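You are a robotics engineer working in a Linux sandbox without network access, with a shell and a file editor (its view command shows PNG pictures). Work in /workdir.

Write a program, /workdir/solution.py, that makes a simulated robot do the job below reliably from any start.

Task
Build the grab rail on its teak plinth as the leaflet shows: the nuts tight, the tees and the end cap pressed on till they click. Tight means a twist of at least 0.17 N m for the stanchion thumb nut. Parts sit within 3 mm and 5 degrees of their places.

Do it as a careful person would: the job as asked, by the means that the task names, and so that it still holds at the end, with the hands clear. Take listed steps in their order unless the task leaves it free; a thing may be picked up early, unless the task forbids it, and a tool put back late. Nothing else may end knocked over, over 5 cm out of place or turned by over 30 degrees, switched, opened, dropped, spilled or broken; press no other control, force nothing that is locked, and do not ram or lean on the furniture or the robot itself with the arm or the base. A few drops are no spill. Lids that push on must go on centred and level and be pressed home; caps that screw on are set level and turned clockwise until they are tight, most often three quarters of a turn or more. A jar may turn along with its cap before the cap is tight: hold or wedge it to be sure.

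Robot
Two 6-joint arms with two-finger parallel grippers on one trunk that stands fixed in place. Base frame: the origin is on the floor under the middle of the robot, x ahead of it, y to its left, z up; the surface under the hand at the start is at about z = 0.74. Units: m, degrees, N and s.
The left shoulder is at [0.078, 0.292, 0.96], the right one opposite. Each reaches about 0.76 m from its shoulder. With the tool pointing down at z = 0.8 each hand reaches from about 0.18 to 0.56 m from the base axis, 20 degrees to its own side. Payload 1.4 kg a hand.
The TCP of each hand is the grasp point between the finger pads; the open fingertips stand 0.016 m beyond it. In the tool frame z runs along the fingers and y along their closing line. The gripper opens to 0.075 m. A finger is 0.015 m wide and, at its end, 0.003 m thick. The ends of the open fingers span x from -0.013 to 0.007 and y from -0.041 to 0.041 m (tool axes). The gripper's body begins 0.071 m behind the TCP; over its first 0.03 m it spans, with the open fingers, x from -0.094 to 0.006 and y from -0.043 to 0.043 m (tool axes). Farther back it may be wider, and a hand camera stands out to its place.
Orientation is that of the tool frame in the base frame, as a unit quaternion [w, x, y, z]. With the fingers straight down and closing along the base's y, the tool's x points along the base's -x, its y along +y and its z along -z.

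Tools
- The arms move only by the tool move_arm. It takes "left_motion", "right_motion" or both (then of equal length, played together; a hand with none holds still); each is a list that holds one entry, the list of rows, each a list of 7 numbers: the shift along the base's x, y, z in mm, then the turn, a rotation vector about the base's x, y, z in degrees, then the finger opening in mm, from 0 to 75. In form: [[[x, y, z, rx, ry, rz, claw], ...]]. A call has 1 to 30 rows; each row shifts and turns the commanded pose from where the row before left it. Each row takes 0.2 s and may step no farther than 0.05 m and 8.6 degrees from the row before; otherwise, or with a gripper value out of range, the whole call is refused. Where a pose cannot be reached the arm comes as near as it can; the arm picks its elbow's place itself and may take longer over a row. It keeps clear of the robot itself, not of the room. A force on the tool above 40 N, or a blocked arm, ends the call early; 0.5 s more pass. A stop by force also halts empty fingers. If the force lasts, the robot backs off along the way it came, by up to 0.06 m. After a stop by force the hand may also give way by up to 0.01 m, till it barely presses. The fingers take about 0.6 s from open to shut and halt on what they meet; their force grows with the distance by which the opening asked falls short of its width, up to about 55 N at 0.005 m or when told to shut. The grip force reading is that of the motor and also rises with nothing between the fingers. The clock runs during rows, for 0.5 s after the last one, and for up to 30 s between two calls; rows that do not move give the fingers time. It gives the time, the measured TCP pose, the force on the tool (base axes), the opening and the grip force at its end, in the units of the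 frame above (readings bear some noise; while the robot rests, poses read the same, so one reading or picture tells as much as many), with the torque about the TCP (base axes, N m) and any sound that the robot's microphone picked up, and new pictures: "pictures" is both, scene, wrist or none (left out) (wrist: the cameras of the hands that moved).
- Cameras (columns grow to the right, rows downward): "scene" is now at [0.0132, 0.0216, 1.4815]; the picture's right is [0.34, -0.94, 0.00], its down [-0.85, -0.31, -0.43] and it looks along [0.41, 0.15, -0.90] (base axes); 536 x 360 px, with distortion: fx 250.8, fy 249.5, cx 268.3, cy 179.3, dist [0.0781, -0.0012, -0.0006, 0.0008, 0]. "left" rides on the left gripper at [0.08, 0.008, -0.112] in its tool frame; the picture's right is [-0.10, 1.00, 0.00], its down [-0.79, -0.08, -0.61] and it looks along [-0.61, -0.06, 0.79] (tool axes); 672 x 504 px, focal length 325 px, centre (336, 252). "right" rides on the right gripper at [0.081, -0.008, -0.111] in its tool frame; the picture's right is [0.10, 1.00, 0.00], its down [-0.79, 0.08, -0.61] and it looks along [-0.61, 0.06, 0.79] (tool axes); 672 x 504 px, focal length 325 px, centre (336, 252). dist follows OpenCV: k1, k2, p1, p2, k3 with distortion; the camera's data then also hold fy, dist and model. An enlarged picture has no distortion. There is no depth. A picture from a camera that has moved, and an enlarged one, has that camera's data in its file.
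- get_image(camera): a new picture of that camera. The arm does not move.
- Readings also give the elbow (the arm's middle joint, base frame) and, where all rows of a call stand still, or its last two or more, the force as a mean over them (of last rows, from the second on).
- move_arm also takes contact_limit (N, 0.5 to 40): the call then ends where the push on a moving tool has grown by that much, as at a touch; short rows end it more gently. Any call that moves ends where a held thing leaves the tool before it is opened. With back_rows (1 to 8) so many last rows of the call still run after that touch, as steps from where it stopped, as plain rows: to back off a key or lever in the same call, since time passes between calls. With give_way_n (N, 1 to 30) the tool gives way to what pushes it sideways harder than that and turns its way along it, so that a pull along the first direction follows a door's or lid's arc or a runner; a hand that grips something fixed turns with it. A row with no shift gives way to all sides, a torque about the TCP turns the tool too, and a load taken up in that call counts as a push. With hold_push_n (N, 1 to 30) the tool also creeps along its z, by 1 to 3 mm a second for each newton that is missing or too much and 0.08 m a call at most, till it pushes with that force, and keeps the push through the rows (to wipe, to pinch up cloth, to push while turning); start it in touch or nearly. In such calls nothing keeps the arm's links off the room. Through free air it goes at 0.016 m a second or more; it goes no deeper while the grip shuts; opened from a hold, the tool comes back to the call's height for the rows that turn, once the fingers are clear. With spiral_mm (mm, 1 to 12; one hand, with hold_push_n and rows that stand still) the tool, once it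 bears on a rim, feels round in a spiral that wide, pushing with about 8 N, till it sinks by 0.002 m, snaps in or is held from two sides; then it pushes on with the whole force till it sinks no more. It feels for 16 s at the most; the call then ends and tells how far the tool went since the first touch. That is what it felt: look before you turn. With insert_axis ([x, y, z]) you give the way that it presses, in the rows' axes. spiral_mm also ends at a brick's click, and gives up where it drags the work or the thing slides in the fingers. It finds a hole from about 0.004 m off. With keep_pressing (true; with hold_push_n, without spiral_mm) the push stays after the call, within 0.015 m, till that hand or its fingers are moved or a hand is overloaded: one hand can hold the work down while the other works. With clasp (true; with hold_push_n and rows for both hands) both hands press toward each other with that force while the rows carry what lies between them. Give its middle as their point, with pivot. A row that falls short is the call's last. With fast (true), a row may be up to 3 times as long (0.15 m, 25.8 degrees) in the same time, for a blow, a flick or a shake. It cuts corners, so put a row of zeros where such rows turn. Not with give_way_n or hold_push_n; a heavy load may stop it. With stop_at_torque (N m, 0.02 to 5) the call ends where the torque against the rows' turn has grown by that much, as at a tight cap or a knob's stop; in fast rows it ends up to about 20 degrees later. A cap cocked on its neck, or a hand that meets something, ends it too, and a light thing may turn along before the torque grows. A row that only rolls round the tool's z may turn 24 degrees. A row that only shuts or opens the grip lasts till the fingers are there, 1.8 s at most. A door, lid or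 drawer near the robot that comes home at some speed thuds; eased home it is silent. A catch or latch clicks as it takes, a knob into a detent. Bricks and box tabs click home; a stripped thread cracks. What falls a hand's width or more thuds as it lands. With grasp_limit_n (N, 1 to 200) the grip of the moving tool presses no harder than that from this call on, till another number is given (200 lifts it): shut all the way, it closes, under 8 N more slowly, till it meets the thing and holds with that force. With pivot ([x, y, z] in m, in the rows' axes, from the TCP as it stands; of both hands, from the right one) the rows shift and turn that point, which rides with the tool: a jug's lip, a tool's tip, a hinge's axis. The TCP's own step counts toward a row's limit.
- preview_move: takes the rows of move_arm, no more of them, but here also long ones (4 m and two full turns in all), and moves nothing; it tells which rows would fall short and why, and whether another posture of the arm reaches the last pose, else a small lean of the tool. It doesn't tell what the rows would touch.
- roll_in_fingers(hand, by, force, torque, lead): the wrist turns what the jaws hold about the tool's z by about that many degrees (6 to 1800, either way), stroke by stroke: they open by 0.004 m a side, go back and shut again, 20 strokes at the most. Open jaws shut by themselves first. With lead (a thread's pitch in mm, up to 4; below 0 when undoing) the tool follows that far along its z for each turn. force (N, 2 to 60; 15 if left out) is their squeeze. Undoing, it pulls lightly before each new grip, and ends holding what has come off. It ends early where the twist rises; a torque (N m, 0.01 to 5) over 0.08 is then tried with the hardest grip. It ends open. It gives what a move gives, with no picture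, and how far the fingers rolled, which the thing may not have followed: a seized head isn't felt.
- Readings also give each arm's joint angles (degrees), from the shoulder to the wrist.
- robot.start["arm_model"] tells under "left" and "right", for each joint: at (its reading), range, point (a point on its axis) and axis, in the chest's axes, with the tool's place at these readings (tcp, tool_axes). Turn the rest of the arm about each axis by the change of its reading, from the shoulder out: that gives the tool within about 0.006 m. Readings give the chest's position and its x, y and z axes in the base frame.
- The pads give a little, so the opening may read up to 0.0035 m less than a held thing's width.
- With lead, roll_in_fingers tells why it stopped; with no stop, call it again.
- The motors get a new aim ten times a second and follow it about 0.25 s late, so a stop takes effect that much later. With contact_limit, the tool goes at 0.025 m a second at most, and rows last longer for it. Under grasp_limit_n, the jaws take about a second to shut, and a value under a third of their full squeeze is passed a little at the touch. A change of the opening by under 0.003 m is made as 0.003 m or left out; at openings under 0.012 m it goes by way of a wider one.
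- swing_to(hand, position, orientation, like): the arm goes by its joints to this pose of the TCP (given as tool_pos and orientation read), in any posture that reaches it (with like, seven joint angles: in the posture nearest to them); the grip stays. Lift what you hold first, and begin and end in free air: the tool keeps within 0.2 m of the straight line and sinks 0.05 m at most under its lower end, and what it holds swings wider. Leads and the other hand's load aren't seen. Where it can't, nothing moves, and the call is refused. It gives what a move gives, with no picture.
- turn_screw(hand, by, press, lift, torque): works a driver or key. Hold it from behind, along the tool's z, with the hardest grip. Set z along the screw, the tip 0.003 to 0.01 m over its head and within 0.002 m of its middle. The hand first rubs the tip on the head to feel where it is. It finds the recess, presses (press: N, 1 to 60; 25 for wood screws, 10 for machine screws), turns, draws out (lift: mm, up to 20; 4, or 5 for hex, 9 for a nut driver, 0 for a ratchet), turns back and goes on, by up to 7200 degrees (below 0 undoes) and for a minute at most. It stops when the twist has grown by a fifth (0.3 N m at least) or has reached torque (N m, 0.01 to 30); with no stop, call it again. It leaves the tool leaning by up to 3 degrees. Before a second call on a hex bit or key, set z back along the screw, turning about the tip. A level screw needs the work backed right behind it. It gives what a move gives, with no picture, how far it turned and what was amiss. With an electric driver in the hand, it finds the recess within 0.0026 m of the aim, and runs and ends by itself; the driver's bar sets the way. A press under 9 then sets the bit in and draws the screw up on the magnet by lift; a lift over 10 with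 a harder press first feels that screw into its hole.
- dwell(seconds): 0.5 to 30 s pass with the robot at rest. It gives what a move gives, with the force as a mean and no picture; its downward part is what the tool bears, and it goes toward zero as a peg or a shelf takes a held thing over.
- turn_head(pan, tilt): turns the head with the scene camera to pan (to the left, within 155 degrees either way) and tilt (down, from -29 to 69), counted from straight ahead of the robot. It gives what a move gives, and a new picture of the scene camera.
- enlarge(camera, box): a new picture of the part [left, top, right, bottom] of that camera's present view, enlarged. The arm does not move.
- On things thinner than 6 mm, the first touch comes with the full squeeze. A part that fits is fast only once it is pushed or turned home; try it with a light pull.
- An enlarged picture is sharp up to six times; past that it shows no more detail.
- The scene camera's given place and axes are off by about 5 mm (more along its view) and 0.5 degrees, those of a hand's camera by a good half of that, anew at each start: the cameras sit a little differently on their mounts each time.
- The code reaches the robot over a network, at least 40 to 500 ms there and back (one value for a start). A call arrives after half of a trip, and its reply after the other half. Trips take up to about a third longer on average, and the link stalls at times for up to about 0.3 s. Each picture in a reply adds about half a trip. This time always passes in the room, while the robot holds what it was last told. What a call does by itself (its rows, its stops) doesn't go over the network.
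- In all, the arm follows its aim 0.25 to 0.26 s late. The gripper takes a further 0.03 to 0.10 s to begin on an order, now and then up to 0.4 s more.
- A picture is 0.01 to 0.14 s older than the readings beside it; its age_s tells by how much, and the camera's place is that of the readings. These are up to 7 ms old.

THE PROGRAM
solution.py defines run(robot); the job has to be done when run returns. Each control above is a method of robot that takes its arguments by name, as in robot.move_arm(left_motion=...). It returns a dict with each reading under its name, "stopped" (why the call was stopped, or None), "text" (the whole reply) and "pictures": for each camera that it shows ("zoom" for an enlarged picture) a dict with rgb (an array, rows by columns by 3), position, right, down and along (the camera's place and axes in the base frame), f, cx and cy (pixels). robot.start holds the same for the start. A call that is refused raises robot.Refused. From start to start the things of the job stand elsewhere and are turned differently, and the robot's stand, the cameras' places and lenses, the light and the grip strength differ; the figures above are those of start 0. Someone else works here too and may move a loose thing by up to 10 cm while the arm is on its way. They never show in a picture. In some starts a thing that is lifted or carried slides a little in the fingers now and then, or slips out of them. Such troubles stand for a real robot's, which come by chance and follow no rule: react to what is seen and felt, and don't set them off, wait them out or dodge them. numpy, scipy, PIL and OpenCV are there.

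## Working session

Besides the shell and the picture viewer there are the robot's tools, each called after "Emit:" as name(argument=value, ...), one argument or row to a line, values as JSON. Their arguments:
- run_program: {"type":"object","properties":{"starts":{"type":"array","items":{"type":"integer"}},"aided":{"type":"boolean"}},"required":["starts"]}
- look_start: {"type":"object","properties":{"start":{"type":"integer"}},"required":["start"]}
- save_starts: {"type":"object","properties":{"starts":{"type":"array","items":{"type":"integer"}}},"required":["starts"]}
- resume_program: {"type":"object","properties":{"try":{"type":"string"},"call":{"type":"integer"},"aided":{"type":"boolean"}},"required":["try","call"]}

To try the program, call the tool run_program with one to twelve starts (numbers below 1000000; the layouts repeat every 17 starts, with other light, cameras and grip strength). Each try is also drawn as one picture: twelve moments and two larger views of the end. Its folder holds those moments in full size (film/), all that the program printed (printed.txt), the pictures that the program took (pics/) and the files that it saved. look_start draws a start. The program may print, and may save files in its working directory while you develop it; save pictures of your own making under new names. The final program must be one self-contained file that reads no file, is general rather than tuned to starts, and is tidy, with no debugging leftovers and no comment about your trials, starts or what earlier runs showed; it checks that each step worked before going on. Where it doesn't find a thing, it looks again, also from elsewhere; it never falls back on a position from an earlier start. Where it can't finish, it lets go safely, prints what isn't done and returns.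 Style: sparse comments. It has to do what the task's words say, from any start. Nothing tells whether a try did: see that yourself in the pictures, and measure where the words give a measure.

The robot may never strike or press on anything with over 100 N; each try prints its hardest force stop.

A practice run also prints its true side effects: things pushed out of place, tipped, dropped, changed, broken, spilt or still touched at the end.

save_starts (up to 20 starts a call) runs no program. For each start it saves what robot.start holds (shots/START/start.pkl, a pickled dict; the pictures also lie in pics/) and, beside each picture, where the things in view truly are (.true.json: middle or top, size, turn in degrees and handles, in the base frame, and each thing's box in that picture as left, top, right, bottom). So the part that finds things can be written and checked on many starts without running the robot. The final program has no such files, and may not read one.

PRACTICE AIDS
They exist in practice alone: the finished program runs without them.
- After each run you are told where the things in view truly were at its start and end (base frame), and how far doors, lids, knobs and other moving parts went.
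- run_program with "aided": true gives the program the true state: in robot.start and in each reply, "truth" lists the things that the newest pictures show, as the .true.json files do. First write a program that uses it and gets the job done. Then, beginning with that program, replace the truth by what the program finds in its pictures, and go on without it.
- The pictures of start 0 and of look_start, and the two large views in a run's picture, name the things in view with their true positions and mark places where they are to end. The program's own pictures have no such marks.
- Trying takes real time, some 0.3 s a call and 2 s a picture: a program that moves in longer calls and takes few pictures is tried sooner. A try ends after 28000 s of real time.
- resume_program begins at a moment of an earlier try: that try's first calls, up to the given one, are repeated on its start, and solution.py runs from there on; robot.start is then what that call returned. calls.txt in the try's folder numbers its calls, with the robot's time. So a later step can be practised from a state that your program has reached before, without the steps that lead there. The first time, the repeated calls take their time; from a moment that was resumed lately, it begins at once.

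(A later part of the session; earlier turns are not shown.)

```bash
cd /workdir && cat src/a_math.py src/b_shapes.py src/d_arm.py
```

```text
import contextlib
import functools
import itertools
import math

import cv2
import numpy as np
from scipy.spatial import ConvexHull
from scipy.spatial.transform import Rotation

MM = 1e-3
DEG = math.pi / 180
UNITS = np.repeat([MM, DEG], 3)
TABLE = 0.74
EX, EY, EZ = np.eye(3)


class Failed(Exception):
    """A step did not work."""


class Missing(Failed):
    """A thing is not where it was thought to be."""


class Stopped(Failed):
    """The robot ended a move early."""


# ---------------------------------------------------------------- poses

def rot(v):
    return cv2.Rodrigues(np.asarray(v, float))[0]


def rotvec(R):
    return Rotation.from_matrix(R).as_rotvec()


def pose(p=(0, 0, 0), R=None):
    T = np.eye(4)
    T[:3, 3] = p
    if R is not None:
        T[:3, :3] = R
    return T


def turn(axis, degrees):
    return pose(R=rot(np.asarray(axis) * degrees * DEG))


def shift(x=0.0, y=0.0, z=0.0):
    return pose((x, y, z))


def twist(x):
    return pose(x[:3], rot(x[3:6]))


def inv(T):
    return pose(-T[:3, :3].T @ T[:3, 3], T[:3, :3].T)


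def apply(T, P):
    return np.asarray(P) @ T[:3, :3].T + T[:3, 3]


def gap(A, B):
    """Shift and rotation vector, in base axes, that take pose A to pose B."""
    return np.r_[B[:3, 3] - A[:3, 3], rotvec(B[:3, :3] @ A[:3, :3].T)]


def moved(T, d):
    return pose(T[:3, 3] + d[:3], rot(d[3:]) @ T[:3, :3])


def heading(v):
    return math.degrees(math.atan2(v[1], v[0]))


def wrap(degrees, period=360):
    return (degrees + period / 2) % period - period / 2


def norm(v):
    return float(np.linalg.norm(v))


# ---------------------------------------------------------------- shapes (sizes in mm)

class Solid:
    """A convex body; look names the look of its outline, or is None if it only hides things."""

    def __init__(self, points, look=None):
        hull = ConvexHull(points)
        self.points, self.look = hull.points[hull.vertices], look
        self.planes = np.unique(hull.equations.round(5), axis=0)
        self.faces = hull.points[hull.simplices]

    def hides(self, eye, P, margin):
        a = self.planes[:, :3] @ eye + self.planes[:, 3] - margin
        b = (P - eye) @ self.planes[:, :3].T
        t = -a / np.where(np.abs(b) < 1e-12, 1e-12, b)
        return np.maximum(np.where(b < 0, t, 0).max(1), 0) < np.minimum(np.where(b >= 0, t, 1).min(1), 1)

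    def distance(self, P):
        return (P @ self.planes[:, :3].T + self.planes[:, 3]).max(-1)

    def skin(self, spacing):
        points = [self.points]
        for face in self.faces:
            n = math.ceil(np.linalg.norm(face - np.roll(face, 1, 0), axis=1).max() / (0.6 * spacing))
            points.append(np.array([(i, j, n - i - j) for i in range(n + 1) for j in range(n + 1 - i)]) @ face / n)
        points = np.vstack(points)
        return points[np.unique(np.round(points / spacing), axis=0, return_index=True)[1]]


class Shape:
    """Convex solids, and rims: circles that show as edges from the side their normal points to."""

    def __init__(self, solids, rims=(), spacing=6 * MM):
        self.solids, self.rims, self.spacing = list(solids), list(rims), spacing
        self.points = np.vstack([solid.points for solid in self.solids])
        self.low, self.high = self.points.min(0), self.points.max(0)
        self.middle, self.radius = (self.low + self.high) / 2, norm(self.high - self.low) / 2

    def skin(self):
        return np.vstack([solid.skin(self.spacing) for solid in self.solids])


def assembled(parts):
    return Shape([Solid(apply(T, solid.points), solid.look) for shape, T in parts for solid in shape.solids],
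                 [(apply(T, points), T[:3, :3] @ normal, look) for shape, T in parts for points, normal, look in shape.rims])


def circle(radius, z, x=0.0, y=0.0, n=32):
    a = np.arange(n) * 2 * math.pi / n
    return np.c_[x + radius * np.cos(a), y + radius * np.sin(a), np.full(n, z)] * MM


def lathe(profile, x=0.0, y=0.0, n=32):
    return np.vstack([circle(radius, z, x, y, n) for radius, z in profile])


def along_y(points):
    return points[:, [1, 2, 0]]


def box(x, y, z):
    return np.array(list(itertools.product(x, y, z))) * MM


def rounded_box(x, y, z, radius):
    ball = np.array([v for v in itertools.product((-2, -1, 0, 1, 2), repeat=3) if max(map(abs, v)) == 2], float)
    ball *= radius * MM / np.linalg.norm(ball, axis=1)[:, None]
    inner = box(*[(a + radius, b - radius) for a, b in (x, y, z)])
    return (inner[:, None] + ball).reshape(-1, 3)


def finger(side):
    """Slices of a finger: tool z, back edge, thickness."""
    slices = [(16.5, -5, 3), (0, -22, 7), (-22, -43, 13), (-38, -62, 19), (-52, -95, 24), (-68, -95, 24)]
    return Shape([Solid(np.vstack([box((back, 7), (0, side * thick), (z,)) for z, back, thick in pair]))
                  for pair in (slices[:3], slices[2:4], slices[3:])], spacing=5 * MM)


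SIDES = (1, -1)
FINGERS = [finger(side) for side in SIDES]
FINGERTIPS = box((-5, 7), (0,), (15.8,))
FINGER_EDGE = np.array([(7.2, 12.4, -25), (7.1, 7.1, -12), (6.9, 2.4, 15.3), (5.8, 0, 15.8), (-5.9, -0.3, 14.4), (-32.5, 0.6, -17)]) * MM
FINGER_LOOKS = [Shape([Solid(box((0, 5), (0, side * 2), (0, 10)))], [(FINGER_EDGE * (1, side, 1), -EZ, 'dark')]) for side in SIDES]
PALM = Shape([Solid(box((-95, 7), (-43, 43), (-90, -60))), Solid(box((-90, -68), (-16, 16), (-107, -88))),
              Solid(lathe([(30, -150), (30, -88)], -43, 0, 12))], spacing=12 * MM)
LENS = Shape([Solid(box((-12, 12), (-12, 12), (-16, 10))), Solid(box((-4, 4), (-4, 4), (-8, 0)) + np.repeat(
    [[0, 0, 0], [0.009, 0.075, 0.055]], 4, axis=0))], spacing=8 * MM)
BALL = Shape([Solid(rounded_box((-55, 55), (-55, 55), (-55, 55), 55))])

PLINTH_TOP, STUD_TOP, PAD_TOP, PLATE_TOP, POST_TOP, RAIL_HEIGHT = 23, 46, 31, 34.5, 97, 112.2
PLINTH = Shape([Solid(rounded_box((-72, 72), (-140, 140), (5, PLINTH_TOP), 3.4), 'warm')]
               + [Solid(lathe([(3.1, PLINTH_TOP), (3.1, 44.6), (1.8, STUD_TOP)], 50 * a, 100 * b, 12), 'stud')
                  for a in SIDES for b in SIDES])
PAD = Shape([Solid(box((-66, 66), (-21, 21), (0, 8)), 'dark')], [(circle(3.75, 8, 50 * a), EZ, 'any') for a in SIDES])
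STANCHION = Shape([Solid(box((-64, 64), (-19, 19), (0, 3.5)), 'any'), Solid(lathe([(11, 8.5), (11, 64), (9, 66)]), 'any'),
                   Solid(lathe([(16, 3.5), (12, 8.5)]))],
                  [(circle(3.75, 3.5, 50 * a), EZ, 'any') for a in SIDES] + [(circle(9, 66), EZ, 'any'), (circle(16, 3.5), EZ, 'any')])
# Glare or distance can wash the nut's colour out.
NUT, PALE_NUT = (Shape([Solid(lathe([(11.95, 4), (12.45, 4.5), (12.45, 13.5), (11.95, 14)]), look), Solid(lathe([(7, 0), (7, 4)]))],
                       [(circle(hole, 14), EZ, 'any'), (circle(4.1, 0), -EZ, 'any'), (circle(7.1, 0), -EZ, 'any')])
                 for look, hole in (('gold', 3.6), ('any', 3.2)))
# The flanks of tees and tube mirror the table, so that these may look thinner than they are.
TEE, THIN_TEE = (Shape([Solid(along_y(lathe([(r - 0.5, -20), (r, -19.5), (r, 19.5), (r - 0.5, 20)])), 'any'),
                        Solid(lathe([(r - 0.4, -35), (r - 0.4, -14)]), 'any')],
                       [(along_y(circle(rim, y * a)), a * EY, 'any') for rim, y in ((11.8, 18.8), (14.5, 20)) for a in SIDES]
                       + [(circle(11.5, -33.5), -EZ, 'any'), (circle(14.6, -35), -EZ, 'any')]) for r in (15, 13.4))
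DOME = [(14.5, 0), (14.5, 15.2), (12.1, 21), (2, 25.3)]
CAP = Shape([Solid(lathe(DOME), 'dark')])
GRIP = Shape([Solid(along_y(lathe([(16, -76), (16, 76)])), 'any')], [(along_y(circle(12.5, 74.5 * a)), a * EY, 'any') for a in SIDES])
TUBE_LOOKS = [Shape([Solid(along_y(lathe(part)), 'any') for part in (
    [(8.4, -260), (r - 0.8, -258.6), (r, -256.5), (r, -250)], [(r, -250), (r, -190)], [(r, -190), (r, -100)], [(r, -100), (r, 0)], DOME)],
    [(along_y(circle(14.5, 0)), -EY, 'any'), (along_y(circle(8.4, -260)), -EY, 'any')]) for r in (11, 10, 9)]
TUBE = TUBE_LOOKS[0]
TUBE_TIP = Shape([TUBE.solids[0], Solid(TUBE.solids[1].points)], TUBE.rims[1:])
TUBE_HEAD = Shape([TUBE.solids[-1], Solid(along_y(lathe([(11, -40), (11, 0)])), 'any'), Solid(along_y(lathe([(11.3, -55), (11.3, -39)])))], TUBE.rims[:1])
REST = Shape([Solid(box((-52, 52), (-100, 100), (0, 6)), 'any')]
             + [Solid(box((x - half, x + half), (55 * a - 6, 55 * a + 6), (6, top)))
                for a in SIDES for x, half, top in ((-29, 20, 26), (29, 25, 31))])
LEAFLET = Shape([Solid(np.vstack([box((-96, 96), (-210, 210), (0,)), box((0,), (-210, 210), (265,))]), 'any')])

ROBOT_PLATE = Shape([Solid(box((-70, 155.5), (-408, 408), (870, 893)), 'any')])
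ROBOT_MAST = Shape([Solid(box((-100, 20), (-45, 45), (893, 1550)))])
# The stair's handrail and its post, from the table's near left corner.
STAIR = Shape([Solid(box((-25, 35), (25, 85), (-740, 340))),
               Solid(np.vstack([box((x,), (25, 85), (285 + 0.77 * x, 375 + 0.77 * x)) for x in (-25, 800)]))])


# ---------------------------------------------------------------- arms

JOINTS = [0, 1, 3, 4, 5, 6]
UPRIGHT = np.array([0, 0, 90, 90, 90, 0]) * DEG
SMALL = 40 * MM
STIFFNESS = np.array([80, 80, 80, 20, 15, 15])
DEAD_BAND = np.array([0.24, 0.6, 0.42, 0.37, 0.44, 0.34]) * DEG
# Calibration of an arm: joint offsets, joint play, sag under load, camera mount, arm base.
CALIBRATION = np.r_[[0] * 6, np.array([0.2, 0.1, 0.1, 0.1, 0.12, 0.14]) * DEG, np.array([0.03, 0.03, 0.4]) * DEG, [0] * 12]
CALIBRATION_SPREAD = np.r_[[2 * DEG] * 6, [0.08 * DEG] * 6, np.array([0.06, 0.06, 0.3]) * DEG,
                           2 * MM, 2 * MM, 3.5 * MM, [0.3 * DEG] * 3, [1.5 * MM] * 3, [0.2 * DEG] * 3]


def from_quaternion(w, x, y, z):
    return Rotation.from_quat([x, y, z, w]).as_matrix()


class Arm:
    """Kinematics of one arm. Joint angles are those that the motors read; poses are true ones."""

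    def __init__(self, name, start):
        model, chest = start['arm_model'][name], np.array(start['chest position'])
        self.name = name
        self.limits = np.radians(model['range'])[JOINTS].T
        self.set_zero(np.radians(model['at'])[JOINTS], np.array(model['axis'])[JOINTS], np.array(model['point'])[JOINTS] + chest,
                      pose(model['tcp'] + chest, Rotation.from_matrix(np.array(model['tool_axes']).T).as_matrix()))
        self.lens = View(start['pictures'][name])
        self.mount = inv(self.home) @ self.lens.pose
        self.q = self.zero
        home, axes, points = self.chain(UPRIGHT)
        self.set_zero(UPRIGHT, axes, points, home)
        self.calibration = CALIBRATION.copy()
        self.hold()
        self.motion, self.sides, self.lag, self.run_ups = np.zeros(6), np.ones(6), np.zeros(6), 0
        self.claw, self.width = 75.0, start[name + '_width'] / MM
        self.force, self.torque = np.zeros(3), np.zeros(3)
        self.load, self.busy, self.way_out = None, False, EZ
        self.weight, self.weight_at, self.drift = 0.0, np.zeros(3), np.zeros(6)

    def hold(self):
        """Takes the present pose for the commanded one, which is about right after a stop."""
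        self.aim, self.command, self.in_step = self.q.copy(), self.chain(self.q)[0], False

    def set_zero(self, zero, axes, points, home):
        self.zero, self.axes, self.points, self.home = zero, axes / np.linalg.norm(axes, axis=1)[:, None], points, home
        self.screws = np.zeros((6, 4, 4))
        for screw, axis, point in zip(self.screws, self.axes, points):
            screw[:3, :3], screw[:3, 3] = np.cross(np.eye(3), axis), np.cross(point, axis)
        self.wrist = np.r_[points[5, :2], points[4, 2]]

    def chain(self, q):
        """Tool pose, joint axes and joint points of an ideal arm."""
        angle = (q - self.zero)[..., None, None]
        steps = np.eye(4) + np.sin(angle) * self.screws + (1 - np.cos(angle)) * (self.screws @ self.screws)
        for i in range(1, 6):
            steps[..., i, :, :] = steps[..., i - 1, :, :] @ steps[..., i, :, :]
        axes = (steps[..., :3, :3] @ self.axes[..., None])[..., 0]
        points = (steps[..., :3, :3] @ self.points[..., None])[..., 0] + steps[..., :3, 3]
        return steps[..., 5, :, :] @ self.home, axes, points

    def jacobian(self, q, point):
        _, axes, points = self.chain(q)
        return np.vstack([np.cross(axes, point - points).T, axes.T])

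    def bend(self, q, motion, calibration):
        """True minus read joint angles."""
        T, axes, points = self.chain(q + calibration[:6])
        masses = [(1.3, (points[..., 1, :] + points[..., 2, :]) / 2), (1.0, (points[..., 2, :] + points[..., 3, :]) / 2),
                  (0.45, points[..., 4, :]), (0.4, points[..., 5, :]), (0.6, points[..., 5, :] + 0.04 * T[..., :3, 2])]
        torque = np.zeros(q.shape)
        for last, (mass, centre) in enumerate(masses, 2):
            arm = centre[..., None, :] - points
            torque[..., :last] += 9.8 * mass * (axes[..., 1] * arm[..., 0] - axes[..., 0] * arm[..., 1])[..., :last]
        sag = np.r_[0, calibration[12:15], calibration[14], 0]
        return calibration[:6] + calibration[6:12] * np.clip(torque / 0.12 - motion, -1, 1) + sag * torque

    def true_chain(self, q, motion=0.0, calibration=None):
        calibration = self.calibration if calibration is None else calibration
        T, _, points = self.chain(q + self.bend(q, motion, calibration))
        base = shift(*self.points[0]) @ twist(calibration[21:]) @ shift(*-self.points[0])
        return base @ T, apply(base, points)

    def tool(self):
        return self.true_chain(self.q, self.motion)[0]

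    def camera_mount(self, calibration=None):
        return self.mount @ twist((self.calibration if calibration is None else calibration)[15:21])

    def camera(self, calibration=None):
        return self.true_chain(self.q, self.motion, calibration)[0] @ self.camera_mount(calibration)

    def solve(self, T, motion=0.0):
        """Joint angles for tool poses; NaN where the arm is too short."""
        T = shift(*self.points[0]) @ inv(twist(self.calibration[21:])) @ shift(*-self.points[0]) @ T @ inv(self.home)
        wrist = T[..., :3, :3] @ self.wrist + T[..., :3, 3] - self.points[0]
        azimuth = np.arctan2(wrist[..., 1], wrist[..., 0])
        rows = (T[..., 0, :3] + 1j * T[..., 1, :3]) * np.exp(-1j * azimuth)[..., None]
        R = np.stack([rows.real, rows.imag, T[..., 2, :3]], -2)
        pitch, lean = np.arctan2(R[..., 0, 2], R[..., 2, 2]), -np.arcsin(np.clip(R[..., 1, 2], -1, 1))
        roll = np.arctan2(R[..., 1, 0], R[..., 1, 1])
        # In the arm's plane, points are complex numbers: height + i * reach.
        shoulder, elbow, knuckle, end = ((p - self.points[0]) @ (1j, 0, 1) for p in (*self.points[1:4], self.wrist))
        span = wrist[..., 2] + 1j * np.hypot(wrist[..., 0], wrist[..., 1]) - (end - knuckle) * np.exp(1j * pitch) - shoulder
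        upper, fore = elbow - shoulder, knuckle - elbow
        cosine = (abs(span) ** 2 - abs(upper) ** 2 - abs(fore) ** 2) / (2 * abs(upper) * abs(fore))
        fold = np.arccos(np.where(abs(cosine) < 1, cosine, np.nan)) - np.angle(fore / upper)
        lift = np.angle(span * np.conj(upper + fore * np.exp(1j * fold)))
        q = UPRIGHT + np.stack([azimuth * self.axes[0, 2], lift, fold, wrap(pitch - lift - fold, 2 * math.pi),
                                lean * self.axes[4, 0], roll * self.axes[5, 2]], -1)
        return q - self.bend(q - self.calibration[:6], motion, self.calibration)

    def room(self, q, stretched=17):
        """Degrees left to the nearest joint limit or to a stretched elbow."""
        low = np.r_[self.limits[0, :2], stretched * DEG, self.limits[0, 3:]]
        return np.nan_to_num(np.minimum(q - low, self.limits[1] - q).min(-1) / DEG, nan=-99)

    def read(self, reply):
        q = np.radians(reply[self.name + '_joint angles'])[JOINTS]
        T = self.chain(q)[0]
        weight = np.repeat([1 / (0.1 * MM), 1 / (0.04 * DEG)], 3)
        J = self.jacobian(q, T[:3, 3]) * weight[:, None]
        error = gap(T, pose(reply[self.name + '_tool_pos'], from_quaternion(*reply[self.name + '_orientation']))) * weight
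        self.follow(q + np.linalg.solve(J.T @ J + np.eye(6) / (0.03 * DEG) ** 2, J.T @ error))
        self.width = reply[self.name + '_width'] / MM
        self.force, self.torque = np.array(reply[self.name + '_ft_force']), np.array(reply[self.name + '_ft_torque'])

    def follow(self, q):
        """Keeps track of the side of its play on which each joint lies."""
        self.motion = np.clip(self.motion + (q - self.q) / np.maximum(self.calibration[6:12], 0.05 * DEG), -1, 1)
        self.q = q

    def middle(self):
        """The angles that give the present pose with each joint in the middle of its play."""
        return self.q + self.bend(self.q, self.motion, self.calibration) - self.bend(self.q, 0.0, self.calibration)

    def lead(self, path):
        """Aims that make the joints follow a path, in spite of friction and play."""
        side, last, sides = np.zeros(6), self.middle(), []
        for q in path:
            side = np.where(np.abs(q - last) > 0.04 * DEG, np.sign(q - last), side)
            last = np.where(np.abs(q - last) > 0.04 * DEG, q, last)
            sides.append(side)
        sides = np.array(sides)
        return np.where(sides == 0, self.q + np.clip(self.aim - self.q, -DEAD_BAND, DEAD_BAND), self.aims(path, sides))

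    def aims(self, q, sides):
        aims = q + self.bend(q, 0.0, self.calibration) - self.bend(q, sides, self.calibration) + sides * DEAD_BAND
        if self.load:
            T, axes, points = self.chain(q)
            lever = (T @ np.r_[self.weight_at, 1])[..., None, :3] - points
            aims += self.weight * np.cross(axes, lever)[..., 2] / STIFFNESS
        return aims

    def steps(self, waypoints, length, angle):
        """Joint waypoints cut into steps of at most this many mm and degrees."""
        path = []
        for a, b in zip(waypoints[:-1], waypoints[1:]):
            T = self.chain(np.linspace(a, b, 9))[0]
            moves = np.array([gap(A, B) for A, B in zip(T[:-1], T[1:])])
            count = max(8 * np.linalg.norm(moves[:, :3], axis=1).max() / (length * MM),
                        8 * np.linalg.norm(moves[:, 3:], axis=1).max() / (angle * DEG), np.abs(b - a).max() / (1.6 * angle * DEG))
            path += list(np.linspace(a, b, math.ceil(count + 1e-6) + 1)[1:])


class Body:
    """The calls to the robot, with both arms' readings and commanded poses kept up to date."""

    def __init__(self, robot):
        self.robot = robot
        self.arms = self.left, self.right = Arm('left', robot.start), Arm('right', robot.start)
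        self.heard = ''
        self.heed(robot.start)

    def other(self, arm):
        return self.right if arm is self.left else self.left

    def heed(self, reply):
        for arm in self.arms:
            arm.read(reply)
        self.heard += ' '.join(line for line in reply['text'].splitlines() if line.startswith(('sound', 'heard')))
        return reply

    def rows(self, arm, aims):
        """Rows in whole tenths of a mm, as the robot takes them, and the commanded pose that they end at."""
        command, rows = arm.command, []
        for T, opening in zip(arm.chain(aims[:, :6])[0], aims[:, 6]):
            step = gap(command, T) / UNITS
            rows.append([*step[:3].round(1), *step[3:].round(2), opening])
            command = moved(command, rows[-1][:6] * UNITS)
        return np.array(rows), command

    def fit_rows(self, aims, stride):
        """Gives the arms' rows an opening, makes them equal in number, and splits those that are too long."""
        count = max(map(len, aims.values()))
        aims = {arm: np.vstack([rows] + [rows[-1]] * (count - len(rows))) for arm, rows in aims.items()}
        aims = {arm: rows if rows.shape[1] > 6 else np.c_[rows, [arm.claw] * count] for arm, rows in aims.items()}
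        rows = np.array([self.rows(arm, rows)[0] for arm, rows in aims.items()]) / stride
        size = np.maximum(np.linalg.norm(rows[..., :3], axis=-1) / 48, np.linalg.norm(rows[..., 3:6], axis=-1) / 8.3).max(0)
        at = np.concatenate([k + np.linspace(0, 1, int(n) + 2)[1:] for k, n in enumerate(size)])
        return {arm: np.array([np.interp(at, np.arange(count + 1), column) for column in np.vstack([[*arm.aim, rows[0, 6]], rows]).T]).T
                for arm, rows in aims.items()}, len(at)

    def play(self, aims, **options):
        """Sends each arm's rows of aims (six angles, perhaps an opening); raises Stopped if the robot ends the call early."""
        aims, count = self.fit_rows(aims, 3 if options.get('fast') else 1)
        for first in range(0, count, 30):
            part = {arm: rows[first:first + 30] for arm, rows in aims.items()}
            sent = {arm: self.rows(arm, rows) for arm, rows in part.items()}
            reply = self.robot.move_arm(**{arm.name + '_motion': [rows.tolist()] for arm, (rows, _) in sent.items()}, **options)
            for arm, rows in part.items():
                arm.claw = rows[-1, 6]
                if not reply['stopped']:
                    for aim in rows[:-1, :6] if np.abs(rows[:, :6] - arm.q).max() > 3 * DEG else []:
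                        arm.follow(aim)
                    arm.aim, arm.command = rows[-1, :6], sent[arm][1]
            self.heed(reply)
            # A stop changes the commanded poses of both arms; a row that falls short, that of its own.
            if reply['stopped']:
                for arm in self.arms:
                    arm.hold()
                raise Stopped(reply['stopped'])
            for arm, rows in part.items():
                if f'{arm.name} hand out of reach' in reply['text']:
                    self.regain_step(arm)
                    if np.abs(arm.q - rows[-1, :6]).max() > 8 * DEG:
                        raise Stopped(f'the {arm.name} arm did not get there')

    def regain_step(self, arm):
        """Makes the commanded pose known again."""
        arm.hold()
        x, y, z, w = Rotation.from_matrix(arm.command[:3, :3]).as_quat()
        with contextlib.suppress(self.robot.Refused):
            self.heed(self.robot.swing_to(hand=arm.name, position=arm.command[:3, 3].tolist(), orientation=[w, x, y, z]))
            arm.in_step = True

    def follow(self, arm, waypoints, length=42, angle=7, rest=0):
        path = arm.steps([arm.middle(), *waypoints], length, angle)
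        aims = arm.lead(path)
        self.play({arm: np.vstack([aims] + [aims[-1]] * rest)})

    def look_at(self, arm, thing, margin=14 * MM):
        """A picture of a thing by a hand's camera; of a small thing, an enlarged one."""
        middle = apply(arm.tool() @ thing.grip if thing is arm.load else thing.pose, thing.shape.middle)
        return self.look(arm, middle, 0.85 * thing.shape.radius + margin) if thing.shape.radius < SMALL else self.look(arm)

    def look(self, arm, point=None, radius=0.0):
        """A picture of a hand's camera, or an enlarged one of all within a radius of a point."""
        if point is None:
            view = View(self.robot.get_image(camera=arm.name)['pictures'][arm.name])
        else:
            size, point = arm.lens.size, apply(inv(arm.camera()), point)
            half = size * np.clip(arm.lens.f * radius / point[2] / size[1], 1 / 8, 1 / 2)
            centre = np.clip(arm.lens.project(point), half, size - half)
            view = View(self.robot.enlarge(camera=arm.name, box=[*map(int, centre - half), *map(int, centre + half)])['pictures']['zoom'])
        T = view.pose @ inv(arm.mount)
        now = arm.chain(arm.q)[0]
        J = arm.jacobian(arm.q, now[:3, 3])
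        arm.follow(arm.q + np.linalg.solve(J.T @ J + 1e-4 * np.eye(6), J.T @ gap(now, T)))
        view.pose = arm.camera()
        return view
```

```bash
cd /workdir && cat src/e_world.py src/f_sight.py
```

```text
# ---------------------------------------------------------------- the things and the room

class Kind:
    """A sort of thing: the ways it can lie, and where fingers may pinch it.

    rests: (pose on a level top, period of its turn there), the handiest last; tumbles: the same, as after a fall.
    pinches: (point, axis, width, place between the fingers); the fingers close along that axis or, on a round thing, across it."""

    def __init__(self, name, shape, rests, pinches=(), round_=False, tumbles=(), squeeze=200, bias=0.15, weight=0.0):
        self.name, self.shape, self.usual, self.rests, self.pinches = name, shape, rests, [*tumbles, *rests], pinches
        self.round, self.squeeze, self.bias, self.weight = round_, squeeze, bias, weight


def lying(height, axis, degrees):
    return shift(z=height * MM) @ turn(axis, degrees)


FLAT = np.eye(4)
KINDS = {kind.name: kind for kind in [
    Kind('plinth', PLINTH, [(FLAT, 180)]),
    Kind('rest', REST, [(FLAT, 180)]),
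    Kind('leaflet', LEAFLET, [(FLAT, 180)]),
    Kind('pad', PAD, [(FLAT, 180)], [((x, 0, 4), EY, 42, (0, 13)) for x in (0, -14, 14, -28, 28)]),
    Kind('stanchion', STANCHION, [(FLAT, 180)], [((0, 0, 48), EZ, 22, (-2, 2))], True, [(lying(19.3, EX, 97.5), 360)]),
    Kind('nut', NUT, [(FLAT, 0)], [((0, 0, h), EZ, 24.6, (0, z)) for h, z in ((9, 8.5), (9, 11.5), (11, 13))], True,
         [(lying(14, EY, 180), 0), (lying(12.45, EY, 90), 360)], bias=1.5),
    Kind('tee', TEE, [(lying(15, EY, 90), 360), (lying(35, EY, 0), 180)], [((0, 0, 0), EY, 40, (-3, 3)), ((0, 0, -10), EZ, 50, (-3, 3))], False,
         [(lying(20, EX, 90), 360)]),
    Kind('cap', CAP, [(FLAT, 0)], [((0, 0, 9), EZ, 29, (-1, 10))], True, [(lying(25.3, EY, 180), 0), (lying(14.5, EY, 90), 360)], 40),
    Kind('grip', GRIP, [(lying(16, EY, 0), 180)], [((0, y, 0), EY, 32, (-2, 5)) for y in (-25, -12, -36, 0, 12, 25, 36)], True, squeeze=20),
    Kind('tube', TUBE, [(lying(12.5, EX, 0.7), 360)], [((0, y, 0), EY, 22, (-2, 7)) for y in (-112, -100, -124, -88, -136, -76, -64)], True,
         bias=0.5, weight=3.7),
]}


class Thing:
    """A thing on the table, in a hand (grip: its pose in the tool frame) or on the plinth (seat: its pose there)."""

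    def __init__(self, name, T):
        self.name, self.kind, self.shape = name, KINDS[name], KINDS[name].shape
        self.pose, self.origin, self.grip, self.seat, self.share = T, T, None, None, 0.0

    @property
    def middle(self):
        return apply(self.pose, self.shape.middle)


class Grasp:
    """A tool pose in a thing's frame; drawn back by over, the fingertips are clear of the thing."""

    def __init__(self, tool, width, cost, over=0.0):
        self.tool, self.width, self.cost, self.over = tool, width, cost, over
        self.opening = min(75, width + 15)


def pointing(closing, pitch=0.0):
    """Tool orientation with the fingers closing along a level line; pitch leans the hand toward its camera's side."""
    return turn(EZ, heading(closing) - 90) @ turn(EY, 180 - pitch)


def grasps(kind, T):
    """The ways to pinch a thing that lies at T. The fingers close level, or rolled a little about a lying round thing."""
    floor, top = np.sort(apply(T, kind.shape.points)[:, 2])[[0, -1]]
    found = []
    for rank, (point, axis, width, (x, z)) in enumerate(kind.pinches):
        axis = T[:3, :3] @ axis
        if kind.round and abs(axis[2]) > 0.95:
            lines = [(rot(EZ * a * DEG) @ EY, 0) for a in range(0, 360, 10)]
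        elif abs(axis[2]) > 0.3:
            lines = []
        elif kind.round:
            lines = [(side * np.cross(axis, EZ), roll) for side in SIDES for roll in range(-30, 31, 10)]
        else:
            lines = [(side * axis, 0) for side in SIDES]
        for (line, roll), pitch in itertools.product(lines, (*range(-40, 41, 5), 44, 47, 50, 52, 54, 55.5)):
            tool = shift(*apply(T, np.multiply(point, MM))) @ turn(axis, roll) @ pointing(line, pitch) @ shift(-x * MM, 0, -z * MM)
            tool[2, 3] += max(0, floor + 1.0 * MM - apply(tool, FINGERTIPS)[:, 2].min())
            over = (top + 7 * MM - apply(tool, FINGERTIPS)[:, 2].min()) / -tool[2, 2]
            # With its camera behind it, a hand can push the tube farther.
            ahead = kind.name == 'tube' and tool[:3, 0] @ axis < 0
            found.append(Grasp(inv(T) @ tool, width, (pitch / 25) ** 2 + (roll / 15) ** 2 + kind.bias * rank + 8 * ahead, over))
    return found


def hand_parts(arm, claw):
    """The shapes of a hand and their poses in its tool frame."""
    return ([(shape, shift(y=side * claw / 2 * MM)) for shape, side in zip(FINGERS, SIDES)]
            + [(PALM, FLAT), (LENS, arm.mount)])


def link_points(points):
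    """The middles of balls that cover an arm, whose forearm begins with a bracket that stands out from the elbow."""
    shoulder, elbow, knuckle = (points[..., k:k + 1, :] for k in (1, 2, 3))
    side = np.cross(elbow - shoulder, knuckle - elbow)
    side /= np.linalg.norm(side, axis=-1, keepdims=True)
    out = np.cross(knuckle - elbow, side)
    bend = elbow + 0.057 * (knuckle - elbow) + 0.231 * out
    return np.concatenate([(shoulder + elbow) / 2, elbow, bend + 0.04 * out + np.array([[-25 * MM], [25 * MM]]) * side,
                           bend + (knuckle - bend) * np.linspace(0.2, 1, 5)[:, None], points[..., 4:6, :]], -2)


class World:
    def __init__(self, arms):
        self.arms, self.things, self.clutter, self.upset = arms, [], [], False
        self.corner = np.array([0.22, 0.34])
        # How far from where the head sees things the hands find them.
        self.skew = np.zeros(3)

    def all(self, name):
        return [thing for thing in self.things if thing.name == name]

    def one(self, name):
        if not self.all(name):
            raise Missing(f'no {name} is to be seen')
        return self.all(name)[0]

    @property
    def plinth(self):
        return self.one('plinth')

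    def mounted(self):
        return [thing for thing in self.things if thing.seat is not None]

    def ways(self, kind):
        """The ways in which a thing may be lying."""
        return kind.rests if self.upset else kind.usual

    def floor(self, point):
        """The height of the plinth or the table under a point."""
        x, y, _ = np.abs(apply(inv(self.plinth.pose), point))
        return TABLE + PLINTH_TOP * MM * (x < 72 * MM and y < 140 * MM)

    def settle(self):
        """Moves what is mounted with the plinth, and what is held with its hand."""
        for thing in self.mounted():
            thing.pose = self.plinth.pose @ thing.seat
        for arm in self.arms:
            if arm.load:
                arm.load.pose = arm.tool() @ arm.load.grip

    def obstacles(self, arm, skip=(), alone=False):
        """Shapes, poses and the room to leave round them."""
        self.settle()
        found = [(ROBOT_PLATE, FLAT, 6 * MM), (ROBOT_MAST, FLAT, 6 * MM), (STAIR, shift(*self.corner, TABLE), 12 * MM)]
        found += [(thing.shape, thing.pose, 10 * MM if thing.name == 'leaflet' else 0.0)
                  for thing in self.things if thing is not arm.load and thing not in skip]
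        found += [(shape, shift(*self.skew), 3 * MM) for shape in self.clutter]
        for other in self.arms:
            if other is not arm and not alone:
                found += self.arm_shapes(other, other.q, other.claw)
        return found

    def arm_shapes(self, arm, q, claw):
        tool, points = arm.true_chain(q)
        return ([(shape, tool @ T, 6 * MM) for shape, T in hand_parts(arm, claw)]
                + [(BALL, pose(point), 0.0) for point in link_points(points)])

    def clearance(self, arm, q, claw, obstacles, load=None, most=30 * MM):
        """For rows of joint angles, the least distance from the arm and its load (shape, grip) to anything; with no claw, fingers aside."""
        tool, points = arm.true_chain(np.atleast_2d(q))
        parts = (hand_parts(arm, 0)[2:] if claw is None else hand_parts(arm, claw)) + ([load] if load else [])
        skin = np.vstack([apply(T, shape.skin) for shape, T in parts])
        links = link_points(points)
        P = np.concatenate([skin @ tool[:, :3, :3].transpose(0, 2, 1) + tool[:, None, :3, 3], links], 1)
        radius = np.concatenate([np.full(len(shape.skin), 3 * MM if shape in (PALM, LENS) else 0) for shape, _ in parts]
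                                + [np.full(links.shape[1], 48 * MM)])
        least = np.minimum(P[..., 2] - TABLE - radius, most)
        low, high = P.min(1), P.max(1)
        for shape, T, room in obstacles:
            corners = apply(T, box(*zip(shape.low / MM, shape.high / MM)))
            a, b = corners.min(0) - room - most, corners.max(0) + room + most
            rows = np.flatnonzero(np.all((high > a - 48 * MM) & (low < b + 48 * MM), 1))
            row, column = np.nonzero(np.all((P[rows] + radius[:, None] > a) & (P[rows] - radius[:, None] < b), -1))
            if len(row):
                row = rows[row]
                near = apply(inv(T), P[row, column])
                distance = np.min([solid.distance(near) for solid in shape.solids], 0) - room - radius[column]
                least[row, column] = np.minimum(least[row, column], distance)
        # The robot keeps its hands off its own plate by the poses that it reads.
        read, skin = arm.chain(np.atleast_2d(q))[0], np.vstack([apply(arm.mount, LENS.points), PALM.skin[::3]])
        plate = ROBOT_PLATE.solids[0].distance(skin @ read[:, :3, :3].transpose(0, 2, 1) + read[:, None, :3, 3])
        return np.minimum(least.min(1), plate.min(1) - 4 * MM)

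    def route(self, arm, goal, margin=14 * MM):
        """Joint waypoints to the goal that keep clear of everything, as low as that allows."""
        start, obstacles = arm.middle(), self.obstacles(arm)
        load = (arm.load.shape, arm.load.grip) if arm.load else None
        claw = arm.width if arm.load else max(arm.claw, arm.width)
        ends = self.clearance(arm, [start, goal], claw, obstacles, load) - 1.5 * MM

        def raised(q, height):
            up = arm.solve(shift(z=height) @ arm.true_chain(q)[0])
            return np.clip(up if up[2] > 20 * DEG else q - np.eye(6)[1] * height / 0.6, arm.limits[0] + 4 * DEG, arm.limits[1] - 4 * DEG)

        def detours():
            yield []
            for height in np.array([25, 50, 75, 105, 140, 190]) * MM:
                level = max(arm.true_chain(q)[0][2, 3] for q in (start, goal))
                rise = [level + height - arm.true_chain(q)[0][2, 3] - 25 * MM for q in (start, goal)]
                yield [raised(q, h) for q, h in zip((start, goal), rise) if h > 5 * MM]
            random = np.random.default_rng(0)
            for trial in range(600):
                up = [raised(q, random.uniform(0, 0.1)) if trial % 3 else q + random.normal(size=6) * 6 * DEG for q in (start, goal)]
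                via = (up[0] + up[1]) / 2 + (np.array([0, -12, -5, 0, 0, 0]) + random.normal(size=6) * (8 + trial / 15)) * DEG
                vias = [via] if trial % 2 else [np.r_[via[:5], q[5]] for q in up]
                yield [q for q in (up[0], *vias, up[1]) if arm.room(q) > 2]

        for detour in detours():
            waypoints = [start, *detour, goal]
            if np.isnan(waypoints).any():
                continue
            path = np.vstack([start, arm.steps(waypoints, 14, 4)])
            run = np.r_[0, np.cumsum(np.linalg.norm(np.diff(arm.chain(path)[0][:, :3, 3], axis=0), axis=1))]
            need = np.minimum(margin, np.minimum(ends[0] + 0.2 * run, ends[1] + 0.2 * (run[-1] - run)))
            if all((self.clearance(arm, path[k::4], claw, obstacles, load) >= need[k::4]).all() for k in (2, 0, 1, 3) if len(path) > k):
                return waypoints[1:]
        if margin > 6 * MM:
            return self.route(arm, goal, 5 * MM)
        raise Failed(f'no clear way for the {arm.name} arm')


# ---------------------------------------------------------------- seeing with the hands

def spread(shift_mm, height_mm, tilt_deg, turn_deg):
    return np.array([shift_mm * MM, shift_mm * MM, height_mm * MM, tilt_deg * DEG, tilt_deg * DEG, turn_deg * DEG])


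def level_frame(T, shape):
    """A frame in a thing's middle with the base's axes."""
    return pose(apply(T, shape.middle))


def turned(T, shape, degrees):
    middle = level_frame(T, shape)
    return middle @ turn(EZ, degrees) @ inv(middle) @ T


def resting(kind, T):
    """The way of lying that is nearest to a pose, and the period of its turn."""
    return max(kind.rests, key=lambda rest: rest[0][2, :3] @ T[2, :3])


def laid(shape, rest, place, angles):
    """Poses of a thing that lies in a way with its middle over a place, turned by these angles."""
    return [pose(place) @ turn(EZ, angle) @ shift(*-apply(rest, shape.middle)[:2]) @ rest for angle in angles]


def lowest(shape, T):
    return apply(T, shape.points)[:, 2].min()


def settled(kind, T):
    """The pose into which a thing falls that is set down a little tipped."""
    rest = resting(kind, T)[0]
    R = rot(np.cross(T[:3, :3] @ rest[2, :3], EZ)) @ T[:3, :3]
    corner = min(kind.shape.points, key=lambda point: T[2, :3] @ point)
    return pose(apply(T, corner) - R @ corner, R) if T[2, :3] @ rest[2, :3] < 0.9999 else T


def ringed(view, T):
    """Whether the top of a nut that seems to stand upright shows the ring of its collar."""
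    rings = np.array([circle(radius, 14) for radius in np.arange(5.4, 10.3, 0.4)])
    grey = np.log(view.sample(view.project(apply(inv(view.pose) @ T, rings))).mean(-1) + 20)
    note('   ringed', '%.3f' % np.median(np.abs(np.diff(grey, 2, axis=0)).max(0)))
    return np.median(np.abs(np.diff(grey, 2, axis=0)).max(0)) > 0.17


def fullest(fits):
    """The fit with the most edge points found and the fewest missed; the first where they are about equal."""
    return max(fits, key=lambda fit: fit.count * (1.5 - 0.5 / max(fit.share, 0.1)) + (fit is fits[0]))


class Calibrator:
    """A Kalman filter over both arms' calibration and the plinth's place, fed with views of the plinth."""

    def __init__(self, arms):
        self.arms, self.views = arms, {arm: 0 for arm in arms}
        self.place = np.zeros(3)
        self.covariance = np.diag(np.r_[CALIBRATION_SPREAD, CALIBRATION_SPREAD, 0, 0, 0] ** 2)

    def forget_place(self, T, shift_mm, turn_deg):
        self.place = np.r_[T[:2, 3], heading(T[:3, 0]) * DEG]
        self.covariance[-3:], self.covariance[:, -3:] = 0, 0
        self.loosen(shift_mm, turn_deg)

    def loosen(self, shift_mm, turn_deg):
        self.covariance[-3:, -3:] += np.diag(np.array([shift_mm * MM, shift_mm * MM, turn_deg * DEG]) ** 2)

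    def update(self, arm, fit, fingers=False):
        """Takes in a view of the plinth, or of the hand's own fingers; gives their most likely pose in that camera."""
        size = len(CALIBRATION)
        own = np.r_[np.arange(size) + size * self.arms.index(arm), -3, -2, -1]
        prior = np.r_[self.arms[0].calibration, self.arms[1].calibration, self.place]

        def error(x):
            seen = inv(arm.camera_mount(x[:size])) if fingers else inv(arm.camera(x[:size])) @ pose((*x[-3:-1], TABLE), rot(EZ * x[-1]))
            E = inv(fit.seen) @ seen
            return np.r_[E[:3, 3], rotvec(E[:3, :3])]

        state = prior
        for _ in range(3 if self.views[arm] < 3 else 1):
            e = error(state[own])
            H = np.zeros((6, len(prior)))
            H[:, own] = np.array([(error(state[own] + d) - e) / 1e-5 for d in np.eye(len(own)) * 1e-5]).T
            joints = H[:, own[:6]]
            noise = fit.covariance + joints @ joints.T * (0.08 * DEG) ** 2 + np.diag(spread(0.4, 0.4, 0.12, 0.08) ** 2)
            surprise = -e - H @ (prior - state)
            if self.views[arm] >= 3 and surprise @ np.linalg.solve(H @ self.covariance @ H.T + noise, surprise) > 30:
                self.loosen(50, 20)
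                noise = 4 * noise
            total = H @ self.covariance @ H.T + noise
            gain = np.linalg.solve(total, H @ self.covariance).T
            state = prior + gain @ surprise
        self.covariance = self.covariance - gain @ H @ self.covariance
        self.arms[0].calibration, self.arms[1].calibration, self.place = state[:size], state[size:-3], state[-3:]
        self.views[arm] += not fingers
        return fit.seen @ twist(-fit.covariance @ np.linalg.solve(total, surprise))

    def plinth(self):
        return pose((*self.place[:2], TABLE), rot(EZ * self.place[2]))


class Sight:
    """Measures things in the hand cameras' pictures."""

    def __init__(self, body, world):
        self.body, self.world, self.calibrator = body, world, Calibrator(body.arms)

    def blockers(self, skip, closely=False):
        """What may hide a thing; closely, fingers hide no more than they surely do."""
        self.world.settle()
        found = [(thing.shape, thing.pose, (-0.5 if thing.name in ('plinth', 'rest') or thing.seat is not None else 1.5) * MM)
                 for thing in self.world.things if thing not in skip]
        for arm in self.body.arms:
            found += [(shape, arm.tool() @ T, (0.5 if closely and shape is not PALM else 2) * MM)
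                      for shape, T in hand_parts(arm, arm.width + 4 * closely)[:3]]
        return found + [(ROBOT_PLATE, FLAT, 5 * MM)]

    def fingers(self, arm, view):
        """Learns how the camera sits on the hand."""
        parts = [(shape, shift(y=side * arm.width / 2 * MM)) for shape, side in zip(FINGER_LOOKS, SIDES)]
        fit = fullest([Fit(view, arm.tool(), parts, spread(7, 7, 1.2, 1.2), reaches) for reaches in ((2.5, 1.5, 1), (8, 5, 2.5, 1.5, 1))])
        if fit.share > 0.5:
            self.calibrator.update(arm, fit, fingers=True)
            view.pose = arm.camera()
        note('   fingers', fit.share, arm.calibration[15:21] / UNITS)

    def plinth(self, arm, view, reach=25 * MM, learn=True):
        """Measures the plinth with all that is mounted on it, searching within reach if it is not where it was.

        Unless it is to learn from it, it only places the view by the plinth."""
        plinth, mounted = self.world.plinth, self.world.mounted()
        blockers, frame = self.blockers([plinth, *mounted]), self.calibrator.plinth()
        parts = [(PLINTH, FLAT)] + [(thing.shape, thing.seat) for thing in mounted]
        rough = self.calibrator.views.get(arm, 0) < 3
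        spreads = spread(15, 10, 3, 4) if rough else spread(6, 2.5, 0.6, 2)
        fit = None if rough else Fit(view, frame, parts, spreads, (5, 3, 1.5, 1), blockers)
        if rough or fit.share < 0.62:
            frame = slide(view, assembled(parts), [frame @ turn(EZ, a) for a in np.arange(-5, 6, 2.5)], reach, blockers)[0][1]
            other = Fit(view, frame, parts, spreads, (25, 16, 10, 6, 4, 2.5, 1.5, 1) if rough else (8, 4, 2.5, 1.5, 1), blockers)
            fit = other if rough or other.share > fit.share else fit
        if fit.share < (0.42 if fit.count > 120 else 0.5) or fit.count < 30:
            return False
        if not learn:
            view.pose = plinth.pose @ inv(fit.seen)
            return True
        seen = self.calibrator.update(arm, fit)
        view.pose = arm.camera()
        plinth.pose = view.pose @ seen
        self.world.settle()
        return True

    def locate(self, view, thing, shapes, poses, reach, spreads):
        """Searches for a thing in its looks within reach of these poses; gives the share of its outline that shows, and its pose."""
        blockers, fits = self.blockers([thing]), []
        for shape in shapes:
            for _, T in slide(view, shape, poses, reach, blockers)[:2] + [(0, poses[0])]:
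                frame = level_frame(T, shape)
                fit = Fit(view, frame, [(shape, inv(frame) @ T)], spreads, (3, 2, 1.2, 0.8, 0.5), blockers)
                fits.append((fit.share * (fit.count > 12), fit.pose @ inv(frame) @ T))
        return max(fits, key=lambda item: item[0])

    def loose(self, view, thing, reach, anyhow=False):
        """Measures a thing that lies about where it is thought to; anyhow, it may have been turned or tipped."""
        shape, now, floor = thing.shape, resting(thing.kind, thing.pose), self.world.floor(thing.middle)
        shapes = dict(nut=(NUT, PALE_NUT), tee=(TEE, THIN_TEE), tube=TUBE_LOOKS).get(thing.name, [shape])
        step, found = min(10, 2.5 * MM / shape.radius / DEG), []
        for rest, period in [now] + [way for way in self.world.ways(thing.kind) if anyhow and way is not now]:
            if found:
                poses = laid(shape, rest, (*thing.middle[:2], floor), np.arange(0, period + 1e-6, step))
            else:
                count = int(min(5 if not anyhow else 180 if shape.radius < SMALL else 20, period / 2) / step)
                poses = [turned(thing.pose, shape, step * k) for k in sorted(range(-count, count + 1), key=abs)]
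            share, T = self.locate(view, thing, shapes, poses, reach, spread(4, 1.5, 0.4, 6 if period else 1e-3))
            doubt = 0.04 * len(found[:1]) + 0.3 * (shape is NUT and T[2, 2] > 0.9 and self.world.upset and ringed(view, T))
            found.append((share - doubt, T))
        note('   ways', thing.name, [round(share, 2) for share, _ in found])
        share, T = max(found, key=lambda item: item[0])
        if share < max(0.38, 0 if anyhow else thing.share - 0.35):
            return False
        # What looks smaller than it is would seem to lie under the top.
        ray = apply(T, shape.middle) - view.pose[:3, 3]
        T = shift(*ray / ray[2] * max(0, floor - 1.3 * MM - lowest(shape, T))) @ T
        # The tube's ends hardly show from so near.
        thing.pose, thing.share = T @ shift(y=(inv(T) @ thing.pose)[1, 3] * (thing.name == 'tube')), share
        return True

    def seated(self, view, thing, offsets=((0, 0, 0),)):
        """Measures a mounted thing, trying these offsets (mm) from its seat; gives its pose on the plinth, or None."""
        shape, blockers, plinth = thing.shape, self.blockers([thing]), self.world.plinth.pose
        fits = []
        for offset in offsets:
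            T = plinth @ shift(*np.multiply(offset, MM)) @ thing.seat
            frame = level_frame(T, shape)
            fit = Fit(view, frame, [(shape, inv(frame) @ T)], spread(0.8, 2, 1, 1e-3 if thing.name == 'nut' else 3), (2.5, 1.5, 0.8, 0.4), blockers)
            fits.append((fit.share, fit.count, inv(plinth) @ fit.pose @ inv(frame) @ T))
        share, count, T = max(fits, key=lambda item: item[0])
        return T if share > 0.5 and count > 8 else None

    def held(self, arm, view):
        """Measures how a thing sits in the fingers, where it may have slid or turned. The tube only shows that from the side."""
        thing, tool = arm.load, arm.tool()
        if thing.name == 'tube':
            return True
        frame, blockers = tool @ shift(z=6 * MM), self.blockers([thing], thing.name in ('tee', 'cap'))
        part = [(thing.shape, inv(frame) @ tool @ thing.grip)]
        small = thing.shape.radius < 30 * MM
        spreads = np.array([3 * MM, 1.5 * MM, 1.5 * MM, 0.7 * DEG, (1 if small else 2.5) * DEG, (0.5 if small else 2) * DEG])
        fit = Fit(view, frame, part, spreads, (3, 1.5, 0.8, 0.4), blockers)
        if (kept := fit.share) < thing.share - 0.06:
            slips = [shift(x * MM, 0, z * MM) @ turn(EY, tip) for x, z, tip in itertools.product((-5, 0, 5), (0, 5, 10), (0, -9, 9))]
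            for slip in slips[::3] if small else slips:
                other = Fit(view, frame @ slip, part, spreads * (1, 1, 2, 1, 2, 2), (6, 4, 2.5, 1.5, 0.8, 0.4), blockers)
                fit = other if other.share > max(fit.share + 0.03, kept + 0.1) and other.count > 0.9 * fit.count else fit
                if fit.share > thing.share:
                    break
        if fit.share < 0.45 or fit.count < 8:
            return False
        thing.grip, thing.share = inv(tool) @ fit.pose @ part[0][1], fit.share
        self.world.settle()
        return True

    def watched(self, arm, view):
        """Measures the tip of the tube in one hand against the left tee, in an enlarged picture of the other.

        From above it tells how far to the side the tip is; from the side, how high and how far on."""
        tube, tee = arm.load, max(self.world.all('tee'), key=lambda tee: tee.pose[1, 3])
        fit = Fit(view, tee.pose, [(TEE, FLAT)], spread(0.7, 0.7, 0.3, 1.5), (3, 1.5, 0.8, 0.4), self.blockers([tee]))
        if fit.share > 0.5:
            view.pose = shift(*gap(fit.pose, tee.pose)[:3]) @ view.pose
        frame, blockers = pose(apply(tube.pose, (0, -240 * MM, 0)), self.world.plinth.pose[:3, :3]), self.blockers([tube])
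        seat, eye = inv(frame) @ tube.pose, apply(inv(frame), view.pose[:3, 3])

        def best(shape, starts, spreads):
            return fullest([Fit(view, start, [(shape, seat)], np.maximum(spreads, 0.01) * UNITS, (3, 1.5, 0.8, 0.4), blockers) for start in starts])

        if abs(eye[0]) < 0.5 * eye[2]:
            fit = best(TUBE, [frame @ shift(x * MM) for x in (0, -3, 3, -6, 6, -9, 9)], (3, 0, 1, 0, 0, 0.4))
        else:
            fit = best(TUBE, [frame], (0, 0, 3, 2, 0, 0))
            if fit.share < 0.62:
                tips = [shift(y=130 * MM) @ turn(EX, tip) @ shift(y=-130 * MM) for tip in np.arange(-12, 12.1, 1.5)]
                fit = best(TUBE, [frame @ tip for tip in tips], (0, 0, 3, 2, 0, 0))
            tip = best(TUBE_TIP, [fit.pose @ seat @ shift(y=y * MM) @ inv(seat) for y in sorted(range(-24, 25, 4), key=abs)], (0, 3, 1, 0, 0, 0))
            fit = best(TUBE, [tip.pose if tip.share > 0.4 else fit.pose], (0, 2, 2, 1, 0, 0))
        if fit.share < 0.42 or fit.count < 15:
            return False
        tube.grip = inv(arm.tool()) @ fit.pose @ seat
        self.world.settle()
        return True

    def in_tees(self, view, tube):
        """Measures where the head of the tube lies that is in the tees."""
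        share, T = self.locate(view, tube, [TUBE_HEAD], [turned(tube.pose, TUBE_HEAD, yaw) for yaw in (0, -3, 3)], 22 * MM, spread(4, 2.5, 0.4, 1))
        if share > 0.4:
            tube.pose, tube.seat = T, inv(self.world.plinth.pose) @ T
        return share > 0.4

    def grip_offset(self, view):
        """How far (mm) the leather's middle lies from that between the tees; None if its two ends do not show."""
        rail, along = inv(view.pose) @ self.world.plinth.pose @ shift(z=RAIL_HEIGHT * MM), np.arange(-92, 92.1, 0.25)
        toward = inv(rail)[:3, 3] * (1, 0, 1)
        lines = np.array([rot(EY * a * DEG) @ toward * 16 / norm(toward) + np.outer(along, EY) for a in range(-20, 21, 5)])
        red, green, _ = view.sample(view.project(apply(rail, lines * MM))).mean(0).T + 8
        warmth = np.log(red / green)
        leather, steel = np.median(warmth[np.abs(along) < 70]), np.median(warmth[np.abs(along) > 83])
        bare = along[(warmth < (leather + steel) / 2) & (np.abs(along) > 66)]
        ends = np.array([bare[bare < 0].max(initial=-99), bare[bare > 0].min(initial=99)])
        note('grip ends', ends, '%.2f %.2f' % (leather, steel))
        return ends.mean() if leather > steel + 0.1 and abs(ends[1] - ends[0] - 152) < 4 else None
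```

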